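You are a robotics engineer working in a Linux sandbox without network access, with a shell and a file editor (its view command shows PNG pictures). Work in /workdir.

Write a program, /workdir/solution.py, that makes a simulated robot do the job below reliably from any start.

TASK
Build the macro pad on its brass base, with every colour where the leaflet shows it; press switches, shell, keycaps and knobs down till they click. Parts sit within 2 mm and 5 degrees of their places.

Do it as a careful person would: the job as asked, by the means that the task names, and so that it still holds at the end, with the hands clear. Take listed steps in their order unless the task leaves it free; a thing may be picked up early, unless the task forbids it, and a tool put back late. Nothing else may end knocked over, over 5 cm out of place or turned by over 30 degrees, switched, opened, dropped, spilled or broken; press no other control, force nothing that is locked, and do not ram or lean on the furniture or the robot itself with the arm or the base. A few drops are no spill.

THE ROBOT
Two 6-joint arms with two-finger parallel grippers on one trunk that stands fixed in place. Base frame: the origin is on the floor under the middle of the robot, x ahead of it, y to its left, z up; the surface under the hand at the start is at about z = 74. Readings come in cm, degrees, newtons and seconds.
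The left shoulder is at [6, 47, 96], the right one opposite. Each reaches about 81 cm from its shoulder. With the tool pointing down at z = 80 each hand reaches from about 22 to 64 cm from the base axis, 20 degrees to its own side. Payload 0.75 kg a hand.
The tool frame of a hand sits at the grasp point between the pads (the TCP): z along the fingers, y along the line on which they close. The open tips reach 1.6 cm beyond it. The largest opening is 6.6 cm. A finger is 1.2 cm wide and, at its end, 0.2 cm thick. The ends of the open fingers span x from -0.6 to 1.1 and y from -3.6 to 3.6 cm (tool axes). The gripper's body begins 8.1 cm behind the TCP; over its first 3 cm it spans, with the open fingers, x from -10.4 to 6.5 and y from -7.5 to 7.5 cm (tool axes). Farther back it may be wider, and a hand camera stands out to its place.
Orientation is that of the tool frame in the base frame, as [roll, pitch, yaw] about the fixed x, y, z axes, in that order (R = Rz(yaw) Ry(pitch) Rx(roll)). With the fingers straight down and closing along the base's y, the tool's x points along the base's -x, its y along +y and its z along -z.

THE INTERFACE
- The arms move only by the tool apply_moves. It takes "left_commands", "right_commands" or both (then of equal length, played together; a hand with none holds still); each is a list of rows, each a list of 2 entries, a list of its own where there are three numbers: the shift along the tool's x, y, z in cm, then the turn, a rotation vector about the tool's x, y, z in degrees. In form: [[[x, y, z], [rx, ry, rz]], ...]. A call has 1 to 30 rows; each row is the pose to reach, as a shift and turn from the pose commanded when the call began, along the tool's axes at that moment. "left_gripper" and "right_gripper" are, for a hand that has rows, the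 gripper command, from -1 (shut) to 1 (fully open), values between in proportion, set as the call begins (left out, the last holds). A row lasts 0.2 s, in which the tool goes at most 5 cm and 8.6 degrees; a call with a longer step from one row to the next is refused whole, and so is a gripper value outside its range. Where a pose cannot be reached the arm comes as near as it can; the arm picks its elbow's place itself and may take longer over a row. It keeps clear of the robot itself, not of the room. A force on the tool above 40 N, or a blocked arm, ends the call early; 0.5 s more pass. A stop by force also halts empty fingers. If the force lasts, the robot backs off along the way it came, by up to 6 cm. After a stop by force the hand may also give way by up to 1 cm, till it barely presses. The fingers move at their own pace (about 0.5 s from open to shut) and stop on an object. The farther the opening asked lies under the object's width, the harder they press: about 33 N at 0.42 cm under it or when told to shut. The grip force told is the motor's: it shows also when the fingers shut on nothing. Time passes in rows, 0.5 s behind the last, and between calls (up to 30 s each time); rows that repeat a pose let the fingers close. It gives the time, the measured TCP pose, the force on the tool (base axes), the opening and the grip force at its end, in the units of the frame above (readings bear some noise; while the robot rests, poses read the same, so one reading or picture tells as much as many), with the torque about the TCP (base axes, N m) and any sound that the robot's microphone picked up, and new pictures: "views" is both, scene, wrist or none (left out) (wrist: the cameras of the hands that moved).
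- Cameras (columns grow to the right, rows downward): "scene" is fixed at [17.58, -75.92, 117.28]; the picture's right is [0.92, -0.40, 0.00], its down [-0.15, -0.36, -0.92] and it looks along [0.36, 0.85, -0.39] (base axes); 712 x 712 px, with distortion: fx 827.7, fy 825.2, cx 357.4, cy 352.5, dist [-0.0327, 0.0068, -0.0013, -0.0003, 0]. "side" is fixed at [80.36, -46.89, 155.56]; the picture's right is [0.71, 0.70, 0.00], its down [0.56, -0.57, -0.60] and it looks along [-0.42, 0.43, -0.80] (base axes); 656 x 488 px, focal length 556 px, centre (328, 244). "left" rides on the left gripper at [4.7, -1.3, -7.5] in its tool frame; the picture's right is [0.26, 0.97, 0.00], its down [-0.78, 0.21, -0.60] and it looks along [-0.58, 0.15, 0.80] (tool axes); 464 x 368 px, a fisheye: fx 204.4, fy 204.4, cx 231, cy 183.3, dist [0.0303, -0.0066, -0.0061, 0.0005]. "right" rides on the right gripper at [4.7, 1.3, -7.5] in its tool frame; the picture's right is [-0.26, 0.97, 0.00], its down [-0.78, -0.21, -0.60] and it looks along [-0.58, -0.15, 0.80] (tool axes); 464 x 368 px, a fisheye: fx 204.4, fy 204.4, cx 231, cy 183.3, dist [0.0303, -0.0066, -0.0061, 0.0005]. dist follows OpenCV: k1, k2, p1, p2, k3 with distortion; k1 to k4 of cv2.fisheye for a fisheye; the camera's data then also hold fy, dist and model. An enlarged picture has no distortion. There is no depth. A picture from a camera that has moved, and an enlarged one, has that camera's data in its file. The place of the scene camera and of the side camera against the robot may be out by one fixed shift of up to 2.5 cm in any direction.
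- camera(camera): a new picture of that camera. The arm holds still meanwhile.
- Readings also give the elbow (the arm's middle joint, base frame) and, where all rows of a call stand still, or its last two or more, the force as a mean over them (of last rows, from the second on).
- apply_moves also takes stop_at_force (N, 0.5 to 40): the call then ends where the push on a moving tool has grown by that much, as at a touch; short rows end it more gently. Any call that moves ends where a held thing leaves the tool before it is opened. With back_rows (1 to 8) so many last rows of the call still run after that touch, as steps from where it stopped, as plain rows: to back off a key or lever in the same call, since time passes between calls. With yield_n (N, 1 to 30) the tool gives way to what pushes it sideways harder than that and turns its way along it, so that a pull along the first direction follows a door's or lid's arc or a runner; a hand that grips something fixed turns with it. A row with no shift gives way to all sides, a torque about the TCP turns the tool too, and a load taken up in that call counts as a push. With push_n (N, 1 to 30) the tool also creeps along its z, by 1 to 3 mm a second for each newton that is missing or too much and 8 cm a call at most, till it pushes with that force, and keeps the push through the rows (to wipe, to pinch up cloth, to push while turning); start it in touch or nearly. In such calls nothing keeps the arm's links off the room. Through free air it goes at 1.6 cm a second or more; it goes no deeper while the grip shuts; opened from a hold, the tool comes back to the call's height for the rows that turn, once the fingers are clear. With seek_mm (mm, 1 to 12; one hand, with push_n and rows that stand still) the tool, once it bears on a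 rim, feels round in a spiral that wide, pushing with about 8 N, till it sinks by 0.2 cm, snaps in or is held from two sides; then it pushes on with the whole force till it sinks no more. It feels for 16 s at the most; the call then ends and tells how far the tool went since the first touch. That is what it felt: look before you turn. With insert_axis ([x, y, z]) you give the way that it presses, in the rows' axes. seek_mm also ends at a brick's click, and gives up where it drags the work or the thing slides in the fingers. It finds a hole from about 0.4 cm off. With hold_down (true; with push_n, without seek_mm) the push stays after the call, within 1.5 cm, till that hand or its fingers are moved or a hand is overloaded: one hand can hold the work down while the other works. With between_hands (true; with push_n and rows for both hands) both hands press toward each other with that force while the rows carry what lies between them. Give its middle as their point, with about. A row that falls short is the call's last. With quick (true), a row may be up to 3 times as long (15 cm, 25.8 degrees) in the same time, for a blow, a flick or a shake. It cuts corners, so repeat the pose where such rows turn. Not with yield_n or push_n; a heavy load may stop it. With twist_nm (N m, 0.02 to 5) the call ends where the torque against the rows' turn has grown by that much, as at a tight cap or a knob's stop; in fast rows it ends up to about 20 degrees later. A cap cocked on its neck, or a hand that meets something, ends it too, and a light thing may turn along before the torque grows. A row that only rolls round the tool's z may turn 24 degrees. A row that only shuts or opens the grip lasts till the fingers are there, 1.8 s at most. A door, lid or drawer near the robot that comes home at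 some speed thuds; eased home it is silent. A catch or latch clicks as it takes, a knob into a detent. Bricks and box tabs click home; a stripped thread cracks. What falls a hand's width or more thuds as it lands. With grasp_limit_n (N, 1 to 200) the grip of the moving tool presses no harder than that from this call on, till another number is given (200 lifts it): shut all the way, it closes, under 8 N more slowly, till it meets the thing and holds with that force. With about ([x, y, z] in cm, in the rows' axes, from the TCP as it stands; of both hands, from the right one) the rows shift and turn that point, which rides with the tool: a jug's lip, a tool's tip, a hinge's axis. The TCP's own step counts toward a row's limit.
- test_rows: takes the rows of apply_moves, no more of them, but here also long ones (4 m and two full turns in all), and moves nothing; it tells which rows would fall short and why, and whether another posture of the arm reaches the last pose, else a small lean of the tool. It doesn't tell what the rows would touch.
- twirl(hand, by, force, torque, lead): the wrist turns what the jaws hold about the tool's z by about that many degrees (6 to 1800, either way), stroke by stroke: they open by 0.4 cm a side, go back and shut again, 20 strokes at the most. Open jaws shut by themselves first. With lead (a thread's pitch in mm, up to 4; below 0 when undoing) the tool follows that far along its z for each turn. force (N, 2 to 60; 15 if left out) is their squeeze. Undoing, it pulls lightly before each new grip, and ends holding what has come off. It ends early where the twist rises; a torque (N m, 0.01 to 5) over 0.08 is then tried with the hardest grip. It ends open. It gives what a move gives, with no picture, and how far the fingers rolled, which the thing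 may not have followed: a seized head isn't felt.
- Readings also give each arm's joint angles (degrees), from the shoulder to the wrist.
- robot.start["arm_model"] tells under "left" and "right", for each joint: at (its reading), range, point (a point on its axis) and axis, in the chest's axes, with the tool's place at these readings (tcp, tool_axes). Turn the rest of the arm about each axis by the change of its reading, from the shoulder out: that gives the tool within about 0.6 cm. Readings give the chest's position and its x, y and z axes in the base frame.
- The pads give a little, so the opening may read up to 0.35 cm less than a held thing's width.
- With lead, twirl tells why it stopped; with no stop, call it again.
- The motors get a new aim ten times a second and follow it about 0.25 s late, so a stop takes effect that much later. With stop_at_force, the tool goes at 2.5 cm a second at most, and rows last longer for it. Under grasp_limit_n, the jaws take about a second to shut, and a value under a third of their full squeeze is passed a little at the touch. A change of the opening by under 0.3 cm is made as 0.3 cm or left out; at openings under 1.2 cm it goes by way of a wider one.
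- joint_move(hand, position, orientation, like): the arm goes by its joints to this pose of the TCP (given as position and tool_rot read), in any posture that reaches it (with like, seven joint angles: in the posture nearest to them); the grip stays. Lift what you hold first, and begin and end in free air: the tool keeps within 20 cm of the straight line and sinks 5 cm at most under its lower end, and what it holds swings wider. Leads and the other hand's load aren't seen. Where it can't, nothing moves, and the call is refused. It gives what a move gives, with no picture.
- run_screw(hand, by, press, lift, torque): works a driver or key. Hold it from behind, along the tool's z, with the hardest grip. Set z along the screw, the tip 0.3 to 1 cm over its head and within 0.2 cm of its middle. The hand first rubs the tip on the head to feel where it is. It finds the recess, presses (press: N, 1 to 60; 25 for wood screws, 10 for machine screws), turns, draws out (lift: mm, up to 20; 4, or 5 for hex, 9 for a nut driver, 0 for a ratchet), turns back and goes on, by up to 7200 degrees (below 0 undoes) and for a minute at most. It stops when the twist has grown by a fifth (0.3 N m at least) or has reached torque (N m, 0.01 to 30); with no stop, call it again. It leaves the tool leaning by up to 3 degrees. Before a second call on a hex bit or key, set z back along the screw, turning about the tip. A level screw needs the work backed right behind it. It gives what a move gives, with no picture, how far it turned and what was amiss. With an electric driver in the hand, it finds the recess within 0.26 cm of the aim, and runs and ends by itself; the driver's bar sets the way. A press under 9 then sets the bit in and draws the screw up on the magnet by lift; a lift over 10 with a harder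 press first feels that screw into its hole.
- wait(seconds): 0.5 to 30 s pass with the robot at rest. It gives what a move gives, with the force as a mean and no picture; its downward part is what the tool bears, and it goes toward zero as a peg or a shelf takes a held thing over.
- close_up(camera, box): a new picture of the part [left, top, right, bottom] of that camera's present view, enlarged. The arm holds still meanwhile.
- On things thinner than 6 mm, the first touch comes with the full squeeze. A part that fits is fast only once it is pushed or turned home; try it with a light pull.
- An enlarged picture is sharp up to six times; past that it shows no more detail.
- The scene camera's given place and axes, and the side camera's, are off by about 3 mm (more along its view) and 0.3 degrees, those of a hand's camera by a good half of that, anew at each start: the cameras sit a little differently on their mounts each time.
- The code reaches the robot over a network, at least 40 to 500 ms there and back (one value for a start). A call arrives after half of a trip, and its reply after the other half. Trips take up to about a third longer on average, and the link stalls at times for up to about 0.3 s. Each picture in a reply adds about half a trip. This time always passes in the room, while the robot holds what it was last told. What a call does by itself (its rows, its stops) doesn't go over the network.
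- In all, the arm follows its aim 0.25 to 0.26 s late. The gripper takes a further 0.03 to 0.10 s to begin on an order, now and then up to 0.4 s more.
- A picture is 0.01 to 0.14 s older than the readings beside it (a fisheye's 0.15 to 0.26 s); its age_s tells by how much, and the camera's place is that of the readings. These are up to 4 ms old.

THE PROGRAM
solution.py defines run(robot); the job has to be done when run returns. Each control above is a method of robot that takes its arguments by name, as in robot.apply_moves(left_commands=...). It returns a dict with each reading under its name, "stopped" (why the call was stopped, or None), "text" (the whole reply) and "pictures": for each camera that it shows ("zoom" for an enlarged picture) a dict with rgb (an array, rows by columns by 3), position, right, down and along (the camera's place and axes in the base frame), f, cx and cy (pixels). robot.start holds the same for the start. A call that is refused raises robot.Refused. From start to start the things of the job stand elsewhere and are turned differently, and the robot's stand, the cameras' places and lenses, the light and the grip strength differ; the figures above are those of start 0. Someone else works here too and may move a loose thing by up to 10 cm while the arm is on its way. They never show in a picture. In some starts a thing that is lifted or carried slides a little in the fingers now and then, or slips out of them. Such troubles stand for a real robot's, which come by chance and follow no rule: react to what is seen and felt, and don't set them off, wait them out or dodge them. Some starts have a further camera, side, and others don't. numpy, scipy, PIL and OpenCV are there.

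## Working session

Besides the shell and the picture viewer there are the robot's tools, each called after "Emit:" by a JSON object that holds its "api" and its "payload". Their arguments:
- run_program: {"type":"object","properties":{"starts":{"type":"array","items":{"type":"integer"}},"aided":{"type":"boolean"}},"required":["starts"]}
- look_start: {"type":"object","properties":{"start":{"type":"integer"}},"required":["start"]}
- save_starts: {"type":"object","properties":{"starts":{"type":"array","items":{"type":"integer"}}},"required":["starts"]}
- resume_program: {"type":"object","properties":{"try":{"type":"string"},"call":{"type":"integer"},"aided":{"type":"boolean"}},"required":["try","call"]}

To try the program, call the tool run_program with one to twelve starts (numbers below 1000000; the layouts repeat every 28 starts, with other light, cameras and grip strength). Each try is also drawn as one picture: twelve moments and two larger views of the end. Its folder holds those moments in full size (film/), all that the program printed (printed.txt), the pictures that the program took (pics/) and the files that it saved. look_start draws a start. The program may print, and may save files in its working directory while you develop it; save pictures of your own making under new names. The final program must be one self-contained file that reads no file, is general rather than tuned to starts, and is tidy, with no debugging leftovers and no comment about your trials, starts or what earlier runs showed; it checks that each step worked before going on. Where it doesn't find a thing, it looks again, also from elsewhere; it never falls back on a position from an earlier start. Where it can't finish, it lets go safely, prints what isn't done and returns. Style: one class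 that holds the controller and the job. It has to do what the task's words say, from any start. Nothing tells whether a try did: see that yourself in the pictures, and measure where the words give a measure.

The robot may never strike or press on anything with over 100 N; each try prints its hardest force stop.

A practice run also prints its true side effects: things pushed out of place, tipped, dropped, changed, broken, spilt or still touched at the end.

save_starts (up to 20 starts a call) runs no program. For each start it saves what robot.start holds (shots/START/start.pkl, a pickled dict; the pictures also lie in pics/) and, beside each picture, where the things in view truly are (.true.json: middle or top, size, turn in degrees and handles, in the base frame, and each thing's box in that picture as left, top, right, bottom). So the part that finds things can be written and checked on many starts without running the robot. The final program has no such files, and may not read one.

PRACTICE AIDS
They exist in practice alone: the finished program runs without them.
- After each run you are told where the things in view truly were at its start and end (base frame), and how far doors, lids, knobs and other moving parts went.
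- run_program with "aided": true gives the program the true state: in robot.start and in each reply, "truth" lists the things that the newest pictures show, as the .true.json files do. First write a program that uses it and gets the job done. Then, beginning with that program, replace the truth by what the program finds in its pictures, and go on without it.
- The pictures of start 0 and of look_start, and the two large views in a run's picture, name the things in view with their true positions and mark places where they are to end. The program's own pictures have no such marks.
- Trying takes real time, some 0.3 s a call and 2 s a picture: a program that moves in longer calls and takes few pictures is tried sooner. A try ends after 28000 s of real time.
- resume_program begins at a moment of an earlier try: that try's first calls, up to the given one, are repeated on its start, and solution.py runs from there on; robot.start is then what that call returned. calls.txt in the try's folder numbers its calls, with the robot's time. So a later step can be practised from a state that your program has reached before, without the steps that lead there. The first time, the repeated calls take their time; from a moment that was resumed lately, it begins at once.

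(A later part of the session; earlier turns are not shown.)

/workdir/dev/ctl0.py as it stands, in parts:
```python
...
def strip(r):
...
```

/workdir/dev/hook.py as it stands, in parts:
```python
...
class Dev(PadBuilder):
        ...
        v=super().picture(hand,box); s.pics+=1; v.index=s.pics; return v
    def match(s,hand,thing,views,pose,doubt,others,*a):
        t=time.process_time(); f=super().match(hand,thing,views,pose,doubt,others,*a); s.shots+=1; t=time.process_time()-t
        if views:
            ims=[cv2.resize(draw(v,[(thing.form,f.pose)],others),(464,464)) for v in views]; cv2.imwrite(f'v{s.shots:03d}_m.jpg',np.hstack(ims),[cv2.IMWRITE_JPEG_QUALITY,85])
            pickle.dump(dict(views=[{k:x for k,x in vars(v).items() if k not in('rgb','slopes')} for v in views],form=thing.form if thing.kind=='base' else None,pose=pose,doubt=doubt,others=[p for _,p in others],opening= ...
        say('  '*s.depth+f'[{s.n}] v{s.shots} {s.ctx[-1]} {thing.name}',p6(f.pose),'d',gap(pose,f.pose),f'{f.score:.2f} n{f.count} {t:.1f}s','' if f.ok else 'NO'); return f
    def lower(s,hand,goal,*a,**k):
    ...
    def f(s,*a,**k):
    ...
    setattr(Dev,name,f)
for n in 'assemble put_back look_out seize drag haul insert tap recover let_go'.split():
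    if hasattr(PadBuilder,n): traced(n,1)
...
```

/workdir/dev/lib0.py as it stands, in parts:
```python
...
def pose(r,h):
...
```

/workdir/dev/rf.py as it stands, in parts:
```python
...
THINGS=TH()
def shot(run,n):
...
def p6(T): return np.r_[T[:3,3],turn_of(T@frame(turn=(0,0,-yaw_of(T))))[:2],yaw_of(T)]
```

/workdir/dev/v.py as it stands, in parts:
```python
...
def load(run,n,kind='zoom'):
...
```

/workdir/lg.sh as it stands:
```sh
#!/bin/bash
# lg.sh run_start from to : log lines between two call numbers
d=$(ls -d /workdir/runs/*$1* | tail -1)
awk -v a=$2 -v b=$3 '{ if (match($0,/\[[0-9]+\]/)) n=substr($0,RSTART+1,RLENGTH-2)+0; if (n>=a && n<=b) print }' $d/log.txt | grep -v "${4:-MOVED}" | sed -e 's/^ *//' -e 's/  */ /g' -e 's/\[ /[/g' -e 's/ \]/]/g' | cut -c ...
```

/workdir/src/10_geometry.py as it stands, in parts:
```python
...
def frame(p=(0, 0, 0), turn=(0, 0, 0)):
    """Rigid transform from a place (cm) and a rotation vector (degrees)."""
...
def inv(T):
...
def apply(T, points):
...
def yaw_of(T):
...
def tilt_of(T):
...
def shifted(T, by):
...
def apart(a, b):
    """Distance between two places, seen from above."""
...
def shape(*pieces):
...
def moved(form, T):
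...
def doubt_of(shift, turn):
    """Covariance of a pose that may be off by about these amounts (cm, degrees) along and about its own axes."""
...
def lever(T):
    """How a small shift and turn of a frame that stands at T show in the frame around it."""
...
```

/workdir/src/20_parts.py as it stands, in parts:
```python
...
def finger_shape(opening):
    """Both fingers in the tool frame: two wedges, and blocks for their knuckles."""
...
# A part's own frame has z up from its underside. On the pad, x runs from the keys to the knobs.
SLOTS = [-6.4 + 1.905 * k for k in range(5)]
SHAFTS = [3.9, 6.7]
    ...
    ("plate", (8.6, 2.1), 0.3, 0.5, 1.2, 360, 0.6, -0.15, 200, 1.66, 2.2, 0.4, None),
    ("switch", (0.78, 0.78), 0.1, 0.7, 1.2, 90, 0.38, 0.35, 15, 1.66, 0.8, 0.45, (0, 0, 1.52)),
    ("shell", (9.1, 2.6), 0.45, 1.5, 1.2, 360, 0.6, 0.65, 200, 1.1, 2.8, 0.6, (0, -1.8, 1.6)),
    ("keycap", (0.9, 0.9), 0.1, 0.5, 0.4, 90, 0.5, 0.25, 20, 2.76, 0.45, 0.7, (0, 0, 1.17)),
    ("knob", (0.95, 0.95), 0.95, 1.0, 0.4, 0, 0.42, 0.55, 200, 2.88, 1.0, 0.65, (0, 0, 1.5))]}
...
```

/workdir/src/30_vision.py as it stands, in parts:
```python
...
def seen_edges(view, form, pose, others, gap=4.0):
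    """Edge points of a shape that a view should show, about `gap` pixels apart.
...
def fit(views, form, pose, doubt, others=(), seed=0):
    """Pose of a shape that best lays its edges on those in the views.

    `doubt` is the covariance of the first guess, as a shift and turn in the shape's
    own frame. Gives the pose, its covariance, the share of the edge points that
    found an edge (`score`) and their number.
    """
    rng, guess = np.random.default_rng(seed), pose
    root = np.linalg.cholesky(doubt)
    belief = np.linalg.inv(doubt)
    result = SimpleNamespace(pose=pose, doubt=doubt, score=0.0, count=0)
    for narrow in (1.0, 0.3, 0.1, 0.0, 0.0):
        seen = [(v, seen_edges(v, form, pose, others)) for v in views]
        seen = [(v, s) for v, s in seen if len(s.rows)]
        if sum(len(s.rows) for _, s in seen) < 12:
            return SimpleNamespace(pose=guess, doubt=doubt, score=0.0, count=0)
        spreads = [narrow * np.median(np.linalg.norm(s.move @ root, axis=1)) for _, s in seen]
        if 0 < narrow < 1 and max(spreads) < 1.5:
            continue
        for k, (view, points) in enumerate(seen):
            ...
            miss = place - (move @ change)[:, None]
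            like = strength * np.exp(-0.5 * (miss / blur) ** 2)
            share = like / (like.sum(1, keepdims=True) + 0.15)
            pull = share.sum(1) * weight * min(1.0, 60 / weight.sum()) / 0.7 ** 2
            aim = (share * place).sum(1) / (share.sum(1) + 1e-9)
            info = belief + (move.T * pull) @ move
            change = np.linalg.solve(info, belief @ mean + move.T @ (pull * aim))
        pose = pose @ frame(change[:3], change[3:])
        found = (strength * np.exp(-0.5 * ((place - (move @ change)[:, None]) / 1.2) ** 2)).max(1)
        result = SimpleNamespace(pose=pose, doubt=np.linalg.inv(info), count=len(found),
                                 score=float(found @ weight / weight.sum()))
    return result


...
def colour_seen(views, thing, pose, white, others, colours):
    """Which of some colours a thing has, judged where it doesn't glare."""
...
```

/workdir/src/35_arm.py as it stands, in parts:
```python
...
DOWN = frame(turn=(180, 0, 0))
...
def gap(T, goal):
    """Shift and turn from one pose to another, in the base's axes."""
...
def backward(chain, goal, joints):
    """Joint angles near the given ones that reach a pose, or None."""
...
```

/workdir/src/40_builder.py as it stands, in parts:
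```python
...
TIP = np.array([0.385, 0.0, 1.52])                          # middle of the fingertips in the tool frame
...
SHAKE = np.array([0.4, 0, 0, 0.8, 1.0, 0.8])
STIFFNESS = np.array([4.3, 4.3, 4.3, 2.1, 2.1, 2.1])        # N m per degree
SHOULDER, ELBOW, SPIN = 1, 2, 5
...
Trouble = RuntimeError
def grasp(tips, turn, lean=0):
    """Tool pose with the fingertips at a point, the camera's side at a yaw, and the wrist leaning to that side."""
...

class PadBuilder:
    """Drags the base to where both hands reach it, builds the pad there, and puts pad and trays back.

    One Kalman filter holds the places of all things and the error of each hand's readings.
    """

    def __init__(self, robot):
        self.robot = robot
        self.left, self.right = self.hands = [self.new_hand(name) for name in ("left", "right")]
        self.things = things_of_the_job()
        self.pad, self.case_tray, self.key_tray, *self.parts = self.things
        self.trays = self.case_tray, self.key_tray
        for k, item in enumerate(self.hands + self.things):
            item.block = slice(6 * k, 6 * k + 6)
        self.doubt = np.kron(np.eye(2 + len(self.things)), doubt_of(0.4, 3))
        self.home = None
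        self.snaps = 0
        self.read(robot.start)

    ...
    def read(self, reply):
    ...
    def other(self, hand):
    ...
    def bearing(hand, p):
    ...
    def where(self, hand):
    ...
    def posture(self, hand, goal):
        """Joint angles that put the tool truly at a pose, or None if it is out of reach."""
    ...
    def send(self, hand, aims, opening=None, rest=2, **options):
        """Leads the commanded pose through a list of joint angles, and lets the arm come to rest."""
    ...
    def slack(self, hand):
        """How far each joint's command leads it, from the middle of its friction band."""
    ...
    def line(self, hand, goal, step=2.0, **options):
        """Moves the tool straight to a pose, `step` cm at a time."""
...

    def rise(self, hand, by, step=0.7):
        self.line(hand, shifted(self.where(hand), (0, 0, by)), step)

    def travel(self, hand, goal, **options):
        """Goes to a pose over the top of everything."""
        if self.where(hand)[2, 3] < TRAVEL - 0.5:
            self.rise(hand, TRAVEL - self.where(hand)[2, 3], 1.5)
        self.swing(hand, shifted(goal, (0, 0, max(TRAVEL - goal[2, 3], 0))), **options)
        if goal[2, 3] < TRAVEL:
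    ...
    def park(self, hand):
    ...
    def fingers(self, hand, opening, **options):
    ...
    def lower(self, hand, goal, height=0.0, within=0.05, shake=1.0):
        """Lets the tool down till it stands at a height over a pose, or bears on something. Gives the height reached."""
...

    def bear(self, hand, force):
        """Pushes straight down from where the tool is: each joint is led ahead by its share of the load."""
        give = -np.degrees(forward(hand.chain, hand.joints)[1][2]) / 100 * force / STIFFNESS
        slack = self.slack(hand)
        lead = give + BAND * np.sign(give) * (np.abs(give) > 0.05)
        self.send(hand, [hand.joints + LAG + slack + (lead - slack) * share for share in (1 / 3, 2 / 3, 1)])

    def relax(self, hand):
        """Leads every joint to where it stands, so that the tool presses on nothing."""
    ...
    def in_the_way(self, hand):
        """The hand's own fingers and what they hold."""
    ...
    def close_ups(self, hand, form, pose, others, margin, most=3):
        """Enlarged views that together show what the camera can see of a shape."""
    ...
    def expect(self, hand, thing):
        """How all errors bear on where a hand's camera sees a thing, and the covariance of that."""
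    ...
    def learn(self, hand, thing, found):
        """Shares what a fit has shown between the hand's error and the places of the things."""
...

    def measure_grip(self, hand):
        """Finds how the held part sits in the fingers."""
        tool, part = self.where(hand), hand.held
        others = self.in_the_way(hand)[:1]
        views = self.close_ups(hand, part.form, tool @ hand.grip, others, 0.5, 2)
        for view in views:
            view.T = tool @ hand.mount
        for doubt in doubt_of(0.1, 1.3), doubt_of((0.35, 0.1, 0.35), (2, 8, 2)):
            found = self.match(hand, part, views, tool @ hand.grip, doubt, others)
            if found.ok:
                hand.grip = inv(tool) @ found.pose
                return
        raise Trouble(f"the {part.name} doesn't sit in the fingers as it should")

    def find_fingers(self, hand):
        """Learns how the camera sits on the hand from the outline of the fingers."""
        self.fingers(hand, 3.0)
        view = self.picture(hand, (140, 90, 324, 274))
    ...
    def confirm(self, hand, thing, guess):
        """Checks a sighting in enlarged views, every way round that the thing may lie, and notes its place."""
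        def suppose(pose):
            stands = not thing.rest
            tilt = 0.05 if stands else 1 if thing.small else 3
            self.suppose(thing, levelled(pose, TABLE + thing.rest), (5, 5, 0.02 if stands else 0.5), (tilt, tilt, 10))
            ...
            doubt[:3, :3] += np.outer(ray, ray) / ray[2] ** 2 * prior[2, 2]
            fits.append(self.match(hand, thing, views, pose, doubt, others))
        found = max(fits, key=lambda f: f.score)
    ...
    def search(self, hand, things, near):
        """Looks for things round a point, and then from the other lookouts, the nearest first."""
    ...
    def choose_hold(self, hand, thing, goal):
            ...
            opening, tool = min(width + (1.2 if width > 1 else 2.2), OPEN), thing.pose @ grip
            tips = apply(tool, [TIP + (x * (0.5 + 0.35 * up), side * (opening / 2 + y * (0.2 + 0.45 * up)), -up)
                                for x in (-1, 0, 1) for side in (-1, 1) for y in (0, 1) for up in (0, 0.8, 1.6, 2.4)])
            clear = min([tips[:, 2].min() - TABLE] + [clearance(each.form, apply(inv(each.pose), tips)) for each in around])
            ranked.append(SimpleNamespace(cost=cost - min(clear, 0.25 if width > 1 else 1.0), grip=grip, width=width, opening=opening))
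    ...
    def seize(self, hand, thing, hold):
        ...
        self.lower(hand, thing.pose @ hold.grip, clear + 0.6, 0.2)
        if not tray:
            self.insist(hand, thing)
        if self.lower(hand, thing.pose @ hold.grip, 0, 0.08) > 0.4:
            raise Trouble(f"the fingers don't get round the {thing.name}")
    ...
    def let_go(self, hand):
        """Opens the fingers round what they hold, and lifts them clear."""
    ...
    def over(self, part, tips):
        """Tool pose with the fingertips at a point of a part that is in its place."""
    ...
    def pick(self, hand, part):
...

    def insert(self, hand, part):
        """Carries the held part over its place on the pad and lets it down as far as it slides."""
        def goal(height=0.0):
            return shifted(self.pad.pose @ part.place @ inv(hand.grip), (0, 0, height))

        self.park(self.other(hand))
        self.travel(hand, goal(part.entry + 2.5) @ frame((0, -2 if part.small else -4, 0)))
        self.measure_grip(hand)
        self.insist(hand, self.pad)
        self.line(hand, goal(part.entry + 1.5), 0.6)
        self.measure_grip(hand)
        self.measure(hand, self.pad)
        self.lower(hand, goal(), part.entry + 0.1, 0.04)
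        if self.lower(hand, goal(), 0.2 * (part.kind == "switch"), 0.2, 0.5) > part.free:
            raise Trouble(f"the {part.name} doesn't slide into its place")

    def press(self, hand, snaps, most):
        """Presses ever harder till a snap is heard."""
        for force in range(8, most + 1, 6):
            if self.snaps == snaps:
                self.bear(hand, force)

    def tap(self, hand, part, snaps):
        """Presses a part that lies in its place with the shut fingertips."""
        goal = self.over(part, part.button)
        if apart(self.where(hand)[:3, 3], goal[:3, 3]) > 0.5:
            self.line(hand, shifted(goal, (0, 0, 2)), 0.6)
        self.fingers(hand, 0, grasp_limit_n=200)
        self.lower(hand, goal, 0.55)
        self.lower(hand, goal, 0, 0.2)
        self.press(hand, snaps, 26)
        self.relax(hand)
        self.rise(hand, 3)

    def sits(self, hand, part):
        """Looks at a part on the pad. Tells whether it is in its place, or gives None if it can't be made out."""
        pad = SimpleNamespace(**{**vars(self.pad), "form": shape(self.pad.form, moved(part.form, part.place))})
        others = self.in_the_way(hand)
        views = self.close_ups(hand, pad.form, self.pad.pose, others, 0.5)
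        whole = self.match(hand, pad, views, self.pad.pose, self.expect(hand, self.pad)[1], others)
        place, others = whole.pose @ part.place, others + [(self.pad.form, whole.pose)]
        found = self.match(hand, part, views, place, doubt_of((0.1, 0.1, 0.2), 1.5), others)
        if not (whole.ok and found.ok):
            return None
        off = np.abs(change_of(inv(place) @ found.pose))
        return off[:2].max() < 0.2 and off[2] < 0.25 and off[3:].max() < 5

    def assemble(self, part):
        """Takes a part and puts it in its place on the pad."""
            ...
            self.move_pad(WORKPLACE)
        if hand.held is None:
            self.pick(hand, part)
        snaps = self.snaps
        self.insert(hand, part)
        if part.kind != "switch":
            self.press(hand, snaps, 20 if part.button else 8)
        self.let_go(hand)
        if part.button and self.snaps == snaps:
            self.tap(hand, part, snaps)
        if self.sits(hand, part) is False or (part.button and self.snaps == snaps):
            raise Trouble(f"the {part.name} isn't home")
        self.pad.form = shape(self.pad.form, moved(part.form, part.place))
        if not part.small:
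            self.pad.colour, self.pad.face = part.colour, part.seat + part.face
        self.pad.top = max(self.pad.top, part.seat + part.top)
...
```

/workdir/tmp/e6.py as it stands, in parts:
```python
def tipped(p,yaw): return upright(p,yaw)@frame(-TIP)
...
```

```bash
cd /workdir && cat > tmp/j.py <<'EOF'
exec(open('/workdir/dev/rf.py').read())
run=sorted(glob.glob(f'/workdir/runs/*{sys.argv[1]}*'))[-1]; h=int(sys.argv[2]); a,b=map(int,sys.argv[3:5])
st=pickle.load(open(sorted(glob.glob(run+'/state_*'))[0],'rb')); ch=st['hands'][h].chain
LAG=np.array([-0.06,-1.15,-0.3,0,0,0]); J=pickle.load(open(run+'/joints.pkl','rb'))
for k in range(1,len(J)-1):
    n=J[k][0]
    if a<=n<=b:
        q0,_,_,_=J[k-1][2][h]; q,f,T,C0=J[k][2][h]; C=J[k+1][2][h][3]; aim0=backward(ch,C0,q); aim=backward(ch,C,q)
        print(n,'p',T[:3,3],'dq',q-q0,'daim',aim-aim0,'slack',aim-q-LAG,f.round())
EOF
python3 tmp/j.py 033_start152 1 520 530 | sed -e 's/  */ /g'
```

```text
521 p [28.71 5.32 80.12] dq [ 2.07 -1.83 5.76 -0.7 -4.24 2.27] daim [ 2.16 -2.56 6.97 -0.72 -4.74 2.31] slack [ 0.07 -2.67 1.65 0.07 -0.78 -0.31] [ 4. 9. -1.]
525 p [28.46 4.63 79.16] dq [-0.09 0.5 0.95 0.13 0.38 -0.29] daim [-0.17 3.55 0. 0.16 0.73 -0.24] slack [-0.01 0.37 0.7 0.09 -0.43 -0.25] [1. 2. 5.]
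526 p [28.58 4.84 79.01] dq [-0.01 -0. 0.28 -0.07 -1.08 0.02] daim [ 0.02 -0.07 0. -0. -1.31 -0.03] slack [ 0.01 0.3 0.43 0.16 -0.66 -0.3 ] [-4. -8. 0.]
527 p [28.63 4.88 79.02] dq [-0.01 0.02 -0.06 -0.05 -0.1 -0.1 ] daim [ 0.02 -0. 0. 0.01 -0.53 -0. ] slack [ 0.04 0.28 0.48 0.22 -1.1 -0.2 ] [-3. -9. 6.]
528 p [28.66 4.88 78.96] dq [-0.06 -0.1 0.31 0.09 -0.39 0.12] daim [ 0.03 -0. 0. 0.02 0.01 -0.01] slack [ 0.12 0.38 0.17 0.15 -0.7 -0.34] [ 1. -2. 8.]
529 p [28.7 4.9 78.96] dq [ 0. 0.05 -0.11 -0.1 0.01 -0.07] daim [ 0.03 -0.08 0. 0.03 -0.39 0.03] slack [ 0.15 0.25 0.28 0.27 -1.1 -0.23] [-2. -5. 9.]
530 p [28.69 4.9 78.98] dq [ 0.01 -0.03 0.02 0. 0.01 0.01] daim [ 0.04 -0. 0. 0.01 0.08 -0.01] slack [ 0.19 0.27 0.27 0.28 -1.04 -0.24] [-2. -9. 7.]
```

```bash
cd /workdir && cat > tmp/r7.py <<'EOF'
exec(open('/workdir/dev/rf.py').read())
exec(open('/workdir/src/40_builder.py').read())
st=pickle.load(open(sorted(glob.glob('/workdir/runs/033_start140/state_*'))[0],'rb')); hand=st['hands'][0]; eye=hand.eye
T=list(THINGS.values()); pad=T[0].form
for part in T[3:11]:
    if not part.small:
        for h in (1.5,3,5):
            row=[]
            for dy in (-9,-7,-4,4,5,6,7,8):
                grip=inv(grasp((0,0,part.tips),180)); tool=shifted(part.place@inv(grip),(0,0,part.entry+h))@frame((0,dy,0)); eye.T=tool@hand.mount
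                s=seen_edges(eye,pad,np.eye(4),[(finger_shape(2*part.half[1]),tool),(part.form,tool@grip)],1.3)
                mv=s.move*3; C=np.linalg.inv(mv.T@mv*min(1,60/max(len(mv),1))/.49+np.linalg.inv(doubt_of(.4,1)))
                L=lever(inv(tool@grip)); C=L@C@L.T
                row.append(f'{dy}:n{len(mv)} {np.sqrt(C[0,0]+C[1,1])*10:.2f}')
            print(part.name[-5:],h,' | '.join(row))
    pad=shape(pad,moved(part.form,part.place))
# creep between the last move and a picture
D=[]
for n in (140,152,166):
    run=f'/workdir/runs/033_start{n}'
    for f in sorted(glob.glob(run+'/f???.pkl')):
        d=pickle.load(open(f,'rb'))
        if d['ctx']=='measure':
            h=0 if THINGS[d['name']].kind in('board','plate','shell') else 1
            m=st['hands'][h].mount
            if len(d['views'])>1: D.append(gap(d['views'][0]['T'],d['views'][-1]['T']))
D=np.abs(D); print(len(D),np.percentile(D,[50,90,99],axis=0))
EOF
python3 tmp/r7.py; python3 -c "
import pickle,sys
exec(open('/workdir/dev/rf.py').read())
for n in (157,158): 
    d=shot('033_start152',n); print([p6(v.reading@inv(DOWN)) for v in d.views])"; cat runs/033_start152/pics/$(ls runs/033_start152/pics | grep zoom.json | head -1) | tr -d ' \n' | cut -c1-500
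```

```text
board 1.5 -9:n592 0.27 | -7:n739 0.18 | -4:n459 0.20 | 4:n289 0.18 | 5:n418 0.16 | 6:n450 0.16 | 7:n418 0.30 | 8:n411 0.34
board 3 -9:n602 0.32 | -7:n829 0.25 | -4:n414 0.35 | 4:n292 0.29 | 5:n296 0.26 | 6:n476 0.25 | 7:n446 0.39 | 8:n451 0.42
board 5 -9:n675 0.43 | -7:n533 0.36 | -4:n389 0.55 | 4:n298 0.52 | 5:n304 0.47 | 6:n494 0.42 | 7:n467 0.55 | 8:n465 0.58
plate 1.5 -9:n775 0.38 | -7:n1138 0.29 | -4:n588 0.23 | 4:n374 0.26 | 5:n585 0.23 | 6:n727 0.24 | 7:n700 0.36 | 8:n707 0.42
plate 3 -9:n761 0.45 | -7:n842 0.37 | -4:n458 0.48 | 4:n379 0.42 | 5:n614 0.35 | 6:n764 0.35 | 7:n741 0.48 | 8:n745 0.52
plate 5 -9:n933 0.59 | -7:n559 0.54 | -4:n374 1.64 | 4:n386 0.60 | 5:n635 0.54 | 6:n796 0.53 | 7:n793 0.62 | 8:n800 0.67
shell 1.5 -9:n1906 0.31 | -7:n1568 0.22 | -4:n263 0.23 | 4:n1353 0.15 | 5:n1317 0.19 | 6:n1648 0.23 | 7:n1733 0.25 | 8:n1678 0.37
shell 3 -9:n1731 0.38 | -7:n1251 0.31 | -4:n141 1.25 | 4:n1163 0.22 | 5:n1414 0.29 | 6:n1639 0.34 | 7:n1736 0.36 | 8:n1697 0.46
shell 5 -9:n1520 0.53 | -7:n898 0.42 | -4:n0 6.11 | 4:n957 0.37 | 5:n1386 0.46 | 6:n1567 0.44 | 7:n1729 0.52 | 8:n1711 0.63
294 [[0.   0.   0.   0.   0.   0.  ]
 [0.01 0.01 0.01 0.01 0.01 0.  ]
 [0.01 0.01 0.02 0.02 0.02 0.01]]
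[array([ 28.67,   5.38,  80.15,  -1.41,  -0.89, -88.03])]
[array([ 28.67,   5.38,  80.15,  -1.41,  -0.9 , -88.03]), array([ 28.66,   5.38,  80.16,  -1.41,  -0.9 , -88.02])]
{"position":[29.77,37.23,99.44],"right":[0.9666,0.2559,-0.0175],"down":[0.2181,-0.7846,0.5804],"along":[0.1348,-0.5647,-0.8142],"f":449.2,"cx":228.9,"cy":235.6,"age_s":0.205}
```

```bash
cd /workdir && cat > tmp/mv.py <<'EOF'
# MOVED events outside drags, STOPPED, look-outs
import re,sys,glob
for d in sorted(glob.glob(f'/workdir/runs/{sys.argv[1]}*')):
    drag=0; looks=0; out=[]; sinced=99
    for l in open(d+'/log.txt'):
        if '> look_out' in l: looks+=1
        if '> drag' in l: drag=1
        if l.startswith('== '): drag=0; tag=l[3:].split(':')[0]
        if '> insert' in l: drag=0
        if 'MOVED' in l and not drag: out.append(tag+' | '+l.strip()[6:])
    print(d[-3:],'looks',looks,len(out)); 
    for o in out[:int(sys.argv[2])]: print('    ',o[:170])
EOF
python3 tmp/mv.py 033 4; ./lg.sh 033_start140 150 185 'MOVED\|^err' | cut -c1-140 | grep -v 'measure\|lower' | head -40
```

```text
140 looks 11 0
141 looks 11 0
142 looks 12 0
145 looks 7 0
147 looks 6 0
149 looks 13 1
     assemble orange switch | 324 orange pad switch [28.7, 2.4, 76.9] -90.0 -> [28.6, 2.4, 76.4] -89.0 tilt 0 [75.5, 77.4]
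150 looks 6 3
     assemble teal switch | 252 silver pad plate [28.5, -1.8, 75.9] -93.0 -> [28.4, -1.9, 77.2] -93.0 tilt 9 [75.7, 78.7]
     assemble teal switch | 254 silver pad plate [28.4, -1.9, 77.2] -93.0 -> [28.6, -1.7, 76.4] -91.0 tilt 8 [75.7, 77.1]
     assemble teal switch | 283 silver pad plate [28.6, -1.8, 76.4] -92.0 -> [28.5, -1.8, 75.9] -93.0 tilt 0 [75.7, 76.2]
152 looks 6 0
154 looks 11 2
     assemble purple switch | 422 teal pad switch [28.6, 4.9, 76.3] -89.0 -> [28.3, 4.8, 76.8] -88.0 tilt 2 [75.8, 77.7]
     assemble purple switch | 422 orange pad switch [28.7, 3.0, 76.3] -89.0 -> [28.4, 2.9, 76.7] -88.0 tilt 2 [75.8, 77.6]
158 looks 14 1
     assemble orange switch | 323 orange pad switch [28.5, 2.1, 76.9] -90.0 -> [28.6, 2.1, 76.4] -89.0 tilt 0 [75.5, 77.4]
164 looks 15 0
166 looks 6 0
[150] v68 confirm cream shell [65.46 24.53 74.69 1.69 -3.24 90.94] d [0.45 0.07 -0.51 1.71 -3.23 -0.78] 0.34 n443 0.3s NO
[150] v69 confirm cream shell [65.11 24.5 75.35 -0.63 -3.96 -90.29] d [0.1 0.04 0.15 -0.56 -3.97 -1.94] 0.34 n457 0.3s NO
[151] v70 confirm cream shell [65.29 28.44 75.02 -1.49 -3.72 89.2] d [0.28 -0.08 -0.18 -1.52 -3.71 0.85] 0.33 n445 0.3s NO
[151] v71 confirm cream shell [65.31 28.57 74.98 -2.37 -3.73 -91.28] d [0.3 0.06 -0.22 -2.38 -3.72 0.39] 0.33 n447 0.3s NO
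[151] > look_out left [43. 25. 74.]
[155] v72 confirm cream shell [38.67 29.67 75.26 0.99 1.99 95.24] d [-0. 0.07 0.06 0.99 1.98 0.31] 0.88 n899 0.2s 
[155] v73 confirm cream shell [38.67 29.66 75.28 1.28 2.01 -84.73] d [-0. 0.06 0.08 1.29 2.01 0.35] 0.70 n907 0.4s 
err [-0.2 1.25 0.06 -0.76] tilt 2.1/3 hand [-0.79 0.15 -0.04 -3.43 -3.34 5.69]
[155] > seize left silver plate hold [0. 0. -0.15 0. 0. 180.] cost -0.25
err [-0.4 0.47 0.01 -1.64] tilt 1.1/0 hand [-0.71 0.26 -0.22 -3.58 -3.61 4.92]
err [-0.37 0.49 0.02 -1.59] tilt 1.2/0 hand [-0.71 0.29 -0.22 -3.58 -3.73 5.]
grip 4.09 [-2.7 1.7 2.7]
[174] > insert left silver plate
err [-0.06 0.8 0.01 -1.61] tilt 0.0/0 hand [-1.04 0.22 -0.31 -3.41 -3.51 4.91]
```

```bash
cd /workdir && cat > tmp/gr.py <<'EOF'
import re,sys,glob,numpy as np
for d in sorted(glob.glob(f'/workdir/runs/{sys.argv[1]}*')):
    n=0
    for l in open(d+'/log.txt'):
        m=re.search(r'measure_grip (\w+ \w+) .* d \[(.*?)\] (\S+)',l)
        if m:
            v=np.abs([float(x) for x in m[2].split()]); n+=1
            if v[:3].max()>.17 or v[3:].max()>2.6 or 'NO' in l: print(d[-3:],re.sub(r'\s+',' ',l)[:150])
EOF
python3 tmp/gr.py 033; head -c 1500 runs/033_start149/calls.txt | tail -c 600; grep -c . runs/033_start149/calls.txt
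```

```text
140  [220] v91 measure_grip teal switch [ 55.93 -31.21 77.79 -0.75 3.69 -88.7 ] d [ 0.06 0.09 0.01 -0.58 3.48 0.15] 0.50 n423 0.3s 
140  [454] v158 measure_grip white switch [ 53.87 -28.1 77.68 -0.64 3.45 -90.35] d [ 0.04 0.05 0.03 -0.11 2.81 -0.08] 0.46 n426 0.3s 
140  [516] v172 measure_grip cream shell [ 25.32 -1.86 79.44 1.08 0.06 -82.38] d [ 0.01 0.01 -0.39 0.46 -0.11 0.04] 0.75 n697 0.4s 
141  [551] v184 measure_grip cream shell [ 25.15 -1.87 79.94 -2.9 0.7 -88.55] d [-0.01 -0.07 0.02 -3.44 0.43 -0.13] 0.70 n754 0.4s 
141  [571] v190 measure_grip cream shell [ 25.14 -1.92 79.81 -3.13 0.38 -88.3 ] d [-0.01 -0.08 0.02 -3.85 0.24 -0.1 ] 0.73 n750 0.5s 
142  [221] v98 measure_grip teal switch [ 30.64 4.73 78.02 -0.98 0.75 -88.78] d [-0.01 0.01 -0.25 -0.16 0.61 -0.17] 0.53 n438 0.2s 
142  [642] v222 measure_grip green keycap [ 44.53 -22.84 76.96 -1.35 2.98 -93.85] d [ 0. -0.06 0.09 -0.42 2.91 0.15] 0.75 n212 0.1s 
149  [303] v109 measure_grip orange switch [ 48.5 -10.96 77.07 -0.9 3.98 -88.32] d [ 0.07 0.03 0.02 -0.65 3.01 0.28] 0.47 n432 0.4s 
166  [438] v130 measure_grip pink switch [ 56.28 -29.19 77.84 -0.71 2.82 -91.93] d [ 0.12 -0.01 0.02 -0.22 3.08 -0.19] 0.48 n435 0.3s 
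166  [744] v221 measure_grip grey keycap [ 51.05 -37.76 77.37 0.96 -0.36 -90.5 ] d [ 0.01 -0.2 0.1 -0.6 -0.74 0.61] 0.75 n160 0.1s 
moves
48 70.1 s close_up
49 70.4 s close_up
50 72.6 s apply_moves
51 74.3 s apply_moves
52 76.0 s apply_moves
53 77.8 s apply_moves
54 78.0 s close_up
55 78.3 s close_up
56 81.3 s apply_moves
57 83.0 s apply_moves
58 84.7 s apply_moves
59 86.5 s apply_moves
60 88.2 s apply_moves
61 89.9 s apply_moves
62 91.6 s apply_moves
63 96.7 s apply_moves
64 101.8 s apply_moves
65 104.2 s apply_moves
66 105.5 s apply_moves
67 107.2 s apply_moves
68 109.3 s apply_moves
69 109.5 s close_up
70 109.7 s close_up
71 113.4 s apply_moves
72 119.5 s apply_moves
73 120.9 s apply_moves
74 121.1 s close_up
75 121.3 s441
```

```bash
cd /workdir && python3 - <<'EOF'
p='src/40_builder.py'; s=open(p).read()
def rep(a,b):
    global s
    assert s.count(a)==1,(s.count(a),a); s=s.replace(a,b)
def method(name,new):
    global s
    a=s.index(f'    def {name}('); import re
    m=re.search(r'\n\n    (def |@|# ---)',s[a:]); b=a+m.start()+1 if m else len(s)
    s=s[:a]+new.lstrip('\n')+s[b:]
rep('doubt_of(0.4, 3))','doubt_of(0.5, 3))')
method('rise','''
    def rise(self, hand, by, step=0.7):
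        """Goes straight up, or up and toward the shoulder where the arm is too stretched for that."""
        goal = shifted(self.where(hand), (0, 0, by))
        if self.posture(hand, goal) is None:
            goal = shifted(goal, apply(self.bearing(hand, goal[:3, 3]), (-0.4 * by, 0, 0)))
        self.line(hand, goal, step)
''')
rep('''    def bear(self, hand, force):''','''    def stir(self, hand):
        """Leads the tool round in small circles while it bears on something, so that a part finds its hole."""
        aim = hand.joints + LAG + self.slack(hand)
        turns = np.linspace(0, 3, 25)
        self.send(hand, [aim + np.sin(np.pi * turn / 3) ** 0.5 * STIR @ (np.cos(2 * np.pi * turn), np.sin(2 * np.pi * turn))
                         for turn in turns[1:-1]] + [aim])

    def bear(self, hand, force):''')
rep('''STIFFNESS =''','''STIR = np.array([[0.45, 0, 0, 0, 0, 0], [0, 0, 0, 0, 1.2, 0]]).T
STIFFNESS =''')
method('match','''
    def match(self, hand, thing, views, guesses, doubt, others):
        """The best fit of a thing to views from some first guesses; `ok` tells whether its shape and colour are there."""
        fits = [fit(views, thing.form, guess, doubt, others) for guess in guesses]
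        if max(f.score for f in fits) < thing.good + 0.1:
            fits += [fit(views, thing.form, guesses[0], doubt, others, seed) for seed in (1, 2)]
        found = max(fits, key=lambda f: f.evidence)
        found.ok = found.score > thing.good
        if found.ok and thing.small:
            colours = [each.colour for each in self.things if each.kind == thing.kind]
            found.ok = colour_seen(views, thing, found.pose, hand.white, others, colours) == thing.colour
        if not thing.period:
            found.pose = found.pose @ frame(turn=(0, 0, yaw_of(guesses[0]) - yaw_of(found.pose)))
        return found
''')
method('measure','''
    def measure(self, hand, thing, wary=True):
        """Looks closely at a thing where it should be. Tells whether it is there.

        A wary look also allows for a surprise: the thing shifted or tipped, or one key mistaken for the next.
        """
        (effect, doubt), others = self.expect(hand, thing), self.in_the_way(hand)
        views = self.close_ups(hand, thing.form, thing.pose, others, 0.4 + 0.5 * wary + 2.5 * np.sqrt(doubt[:2, :2].max()))
        found = self.match(hand, thing, views, [thing.pose], doubt, others)
        if wary:
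            loose, surprise = thing.rest > 0, np.zeros_like(self.doubt)
            surprise[hand.block, hand.block] = doubt_of(0.15, 0.8)
            surprise[thing.block, thing.block] = doubt_of((0.5, 0.5, 0.2 * loose), (*(6 * loose / np.array(thing.half[::-1])), 2))
            guesses = [found.pose] + (tipped(thing, found.pose) if thing.small else
                                      [found.pose @ frame((x, 0, 0)) for x in (-PITCH, PITCH)])
            wide = self.match(hand, thing, views, guesses, doubt + effect @ surprise @ effect.T, others)
            if wide.ok and wide.score > found.score + 0.02 and wide.evidence > 1.1 * found.evidence:
                found = wide
                self.doubt += surprise
        if found.ok:
            self.learn(hand, thing, found)
        return found.ok
''')
method('insist','''
    def insist(self, hand, thing, wary=True):
        thing.known = self.measure(hand, thing, wary)
        if not thing.known:
            raise Trouble(f"the {thing.name} isn't where it was")
''')
method('measure_grip','''
    def measure_grip(self, hand):
        """Finds how the held part sits in the fingers, between which it may have slid or swung."""
        tool, part = self.where(hand), hand.held
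        others = self.in_the_way(hand)[:1]
        views = self.close_ups(hand, part.form, tool @ hand.grip, others, 0.7, 2)
        for view in views:
            view.T = tool @ hand.mount
        found = self.match(hand, part, views, [tool @ hand.grip], doubt_of((0.15, 0.1, 0.2), (1.3, 2, 1.3)), others)
        if found.score < part.good + 0.08:
            swung = [tool @ frame(TIP) @ frame(turn=(0, by, 0)) @ frame(-TIP) @ hand.grip for by in (0, -12, 12, -24, 24)]
            wide = self.match(hand, part, views, swung, doubt_of((0.4, 0.1, 0.4), (2, 6, 2)), others)
            found = wide if wide.score > found.score + 0.04 else found
        if not found.ok:
            raise Trouble(f"the {part.name} doesn't sit in the fingers as it should")
        hand.grip = inv(tool) @ found.pose
''')
rep('fits.append(self.match(hand, thing, views, pose, doubt, others))','fits.append(self.match(hand, thing, views, [pose], doubt, others))')
rep('''            tips = apply(tool, [TIP + (x * (0.5 + 0.35 * up), side * (opening / 2 + y * (0.2 + 0.45 * up)), -up)
                                for x in (-1, 0, 1) for side in (-1, 1) for y in (0, 1) for up in (0, 0.8, 1.6, 2.4)])
''','''            tips = apply(tool, [TIP + (x * (0.5 + 0.35 * up), side * y, -up)
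                                for x in (-1, 0, 1) for side in (-1, 1) for up in (0, 0.8, 1.6, 2.4)
                                for y in np.linspace(width / 2 + 0.1, opening / 2 + 0.2 + 0.45 * up, 4)])
''')
rep('''        if not tray:
            self.insist(hand, thing)
''','''        if not tray:
            self.insist(hand, thing, wary=False)
''')
method('insert','''
    def insert(self, hand, part):
        """Carries the held part over its place on the pad and lets it down as far as it slides."""
        def goal(height=0.0):
            return shifted(self.pad.pose @ part.place @ inv(hand.grip), (0, 0, height))

        self.park(self.other(hand))
        self.travel(hand, goal(part.entry + 3) if part.small else goal(part.entry + 1.5) @ frame((0, 4.5 * hand.side, 0)))
        self.measure_grip(hand)
        self.insist(hand, self.pad)
        if apart(self.where(hand)[:3, 3], goal()[:3, 3]) > 0.8:
            self.line(hand, goal(part.entry + 2.2), 0.6)
        self.lower(hand, goal(), part.entry + 0.9, 0.15)
        self.measure_grip(hand)
        self.measure(hand, self.pad, wary=False)
        self.lower(hand, goal(), part.entry + 0.1, 0.04)
        for _ in range(3):
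            if self.lower(hand, goal(), 0.15 * (part.kind == "switch"), 0.2, 0.5) < part.free:
                return
            self.stir(hand)
        raise Trouble(f"the {part.name} doesn't slide into its place")
''')
method('tap','''
    def tap(self, hand, part, snaps):
        """Presses a part that lies in its place with the shut fingertips."""
        goal = self.over(part, part.button)
        if np.linalg.norm(gap(self.where(hand), shifted(goal, (0, 0, 2)))[:3]) > 1:
            self.line(hand, shifted(goal, (0, 0, 2)), 0.6)
        self.fingers(hand, 0, grasp_limit_n=200)
        self.lower(hand, goal, 0.55)
        self.lower(hand, goal, 0, 0.2)
        self.press(hand, snaps, 20)
        self.relax(hand)
        self.rise(hand, 3)
''')
method('sits','''
    def sits(self, hand, part):
        """Looks at the pad and at a part on it. Tells whether the part lies in its place, pressed home or not."""
        bare, self.pad.form = self.pad.form, shape(self.pad.form, moved(part.form, part.place))
        self.measure(hand, self.pad, wary=False)
        self.pad.form = bare
        part.known = self.measure(hand, part)
        return part.known and self.in_place(part)

    def in_place(self, part):
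        off = inv(self.pad.pose @ part.place) @ part.pose
        turn = abs(yaw_of(off)) if part.period else 0
        return np.hypot(*off[:2, 3]) < 0.2 and off[2, 3] < 0.4 and tilt_of(off) < (7 if part.small else 2.5) and turn < 5
''')
rep('''        if hand.held is None:
            self.pick(hand, part)
        snaps = self.snaps
        self.insert(hand, part)
        if part.kind != "switch":
            self.press(hand, snaps, 20 if part.button else 8)
        self.let_go(hand)
        if part.button and self.snaps == snaps:
            self.tap(hand, part, snaps)
        if self.sits(hand, part) is False or (part.button and self.snaps == snaps):
            raise Trouble(f"the {part.name} isn't home")
''','''        if hand.held is None:
            self.pick(hand, part)
        snaps = self.snaps
        self.insert(hand, part)
        if part.kind != "switch":
            self.press(hand, snaps, 20 if part.button else 8)
        self.let_go(hand)
        if not self.sits(hand, part) and self.snaps == snaps:
            raise Trouble(f"the {part.name} doesn't lie in its place")
        if part.button and self.snaps == snaps:
            self.tap(hand, part, snaps)
        if part.button and self.snaps == snaps:
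            raise Trouble(f"the {part.name} hasn't clicked")
''')
rep('''class PadBuilder:''','''def tipped(thing, pose):
    """A pose tipped to each of four sides about the thing's middle."""
    middle = frame((0, 0, thing.top / 2))
    return [pose @ middle @ frame(turn=turn) @ inv(middle) for turn in ((17, 0, 0), (-17, 0, 0), (0, 17, 0), (0, -17, 0))]


class PadBuilder:''')
open(p,'w').write(s)

p='src/30_vision.py'; s=open(p).read()
rep('''    own frame. Gives the pose, its covariance, the share of the edge points that
    found an edge (`score`) and their number.''','''    own frame. Gives the pose, its covariance, the share of the edge points that
    found an edge (`score`), and how many more did than would by chance (`evidence`).''')
rep('''    result = SimpleNamespace(pose=pose, doubt=doubt, score=0.0, count=0)
''','')
rep('doubt=doubt, score=0.0, count=0)','doubt=doubt, score=0.0, evidence=0.0)')
rep('''        found = (strength * np.exp(-0.5 * ((place - (move @ change)[:, None]) / 1.2) ** 2)).max(1)
        result = SimpleNamespace(pose=pose, doubt=np.linalg.inv(info), count=len(found),
                                 score=float(found @ weight / weight.sum()))
    return result
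''','''    found = (strength * np.exp(-0.5 * ((place - (move @ change)[:, None]) / 1.2) ** 2)).max(1)
    return SimpleNamespace(pose=pose, doubt=np.linalg.inv(info), score=found @ weight / weight.sum(),
                           evidence=(found - 0.25) @ weight)
''')
open(p,'w').write(s)

p='src/20_parts.py'; s=open(p).read()
rep('SLOTS = [-6.4 + 1.905 * k for k in range(5)]','PITCH = 1.905\nSLOTS = [-6.4 + PITCH * k for k in range(5)]')
rep('1.2, 90, 0.38, 0.35, 15, 1.66, 0.8, 0.45,','1.2, 90, 0.4, 0.36, 15, 1.66, 0.8, 0.38,')
rep('0.4, 90, 0.5, 0.25, 20, 2.76, 0.45, 0.7,','0.4, 90, 0.5, 0.22, 20, 2.76, 0.45, 0.4,')
open(p,'w').write(s)

p='dev/hook.py'; s=open(p).read()
rep("def match(s,hand,thing,views,pose,doubt,others,*a):\n        t=time.process_time(); f=super().match(hand,thing,views,pose,doubt,others,*a);","def match(s,hand,thing,views,guesses,doubt,others,*a):\n        pose=guesses[0]; t=time.process_time(); f=super().match(hand,thing,views,guesses,doubt,others,*a);")
rep("n{f.count}","e{f.evidence:.0f}")
rep("tap recover let_go'","tap recover let_go stir'")
open(p,'w').write(s)
EOF
cat > tmp/r8.py <<'EOF'
exec(open('/workdir/dev/rf.py').read()); exec(open('/workdir/src/40_builder.py').read())
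for run,n in [('033_start149',130),('033_start149',131),('033_start158',133),('033_start164',108),('033_start164',110),('033_start140',99)]:
    d=shot(run,n); t=time.time()
    fs=[fit(d.views,d.form,g,doubt_of((.5,.5,.25),(7.7,7.7,2)),d.others) for g in [d.found.pose]+tipped(d.thing,d.found.pose)]
    print(run,n,d.name,d.ctx,f'{d.found.score:.2f}',[f'{f.score:.2f} e{f.evidence:.0f} t{tilt_of(f.pose):.0f}' for f in fs],round(time.time()-t,1))
for run,n in [('033_start147',69),('033_start147',72),('033_start147',75),('033_start164',101),('033_start154',38),('033_start152',155)]:
    d=shot(run,n); t=time.time()
    fs=[fit(d.views,d.form,d.found.pose@frame((x,0,0)),d.doubt+doubt_of((.5,.5,.15),(.8,.8,2)),d.others) for x in (0,-PITCH,PITCH)]
    print(run,n,d.name,d.ctx,f'{d.found.score:.2f}',[f'{f.score:.2f} e{f.evidence:.0f} x{(inv(d.found.pose)@f.pose)[0,3]:.1f}' for f in fs],round(time.time()-t,1))
EOF
python3 tmp/r8.py
```

```text
033_start149 130 purple switch sits 0.37 ['0.25 e1 t20', '0.25 e-0 t20', '0.25 e-2 t22', '0.27 e8 t19', '0.40 e59 t3'] 0.5
033_start149 131 purple switch measure 0.33 ['0.33 e38 t2', '0.32 e34 t3', '0.27 e11 t9', '0.33 e36 t3', '0.36 e52 t5'] 0.4
033_start158 133 purple switch measure 0.31 ['0.33 e42 t1', '0.25 e-2 t10', '0.31 e30 t1', '0.31 e31 t1', '0.31 e32 t1'] 0.5
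033_start164 108 teal switch measure 0.40 ['0.40 e70 t8', '0.31 e26 t1', '0.56 e146 t22', '0.26 e5 t30', '0.41 e73 t13'] 0.4
033_start164 110 teal switch measure 0.34 ['0.62 e210 t22', '0.28 e16 t10', '0.62 e209 t22', '0.32 e36 t24', '0.62 e209 t22'] 0.5
033_start140 99 teal switch sits 0.44 ['0.55 e96 t1', '0.30 e16 t19', '0.55 e96 t1', '0.33 e29 t18', '0.38 e50 t12'] 0.4
033_start147 69 brass base measure 0.62 ['0.63 e625 x-0.0', '0.57 e562 x-1.9', '0.68 e689 x1.9'] 0.7
033_start147 72 brass base measure 0.61 ['0.61 e616 x-0.0', '0.56 e559 x-1.9', '0.65 e668 x1.9'] 0.6
033_start147 75 brass base measure 0.59 ['0.60 e611 x0.0', '0.57 e572 x-1.9', '0.67 e745 x1.9'] 0.6
033_start164 101 brass base measure 0.70 ['0.69 e767 x-0.0', '0.64 e696 x-1.9', '0.66 e693 x1.9'] 0.6
033_start154 38 brass base measure 0.62 ['0.82 e54 x0.2', '0.00 e0 x-1.9', '0.00 e0 x1.9'] 0.2
033_start152 155 brass base measure 0.57 ['0.57 e575 x-0.0', '0.57 e532 x-1.9', '0.56 e472 x1.9'] 1.0
```

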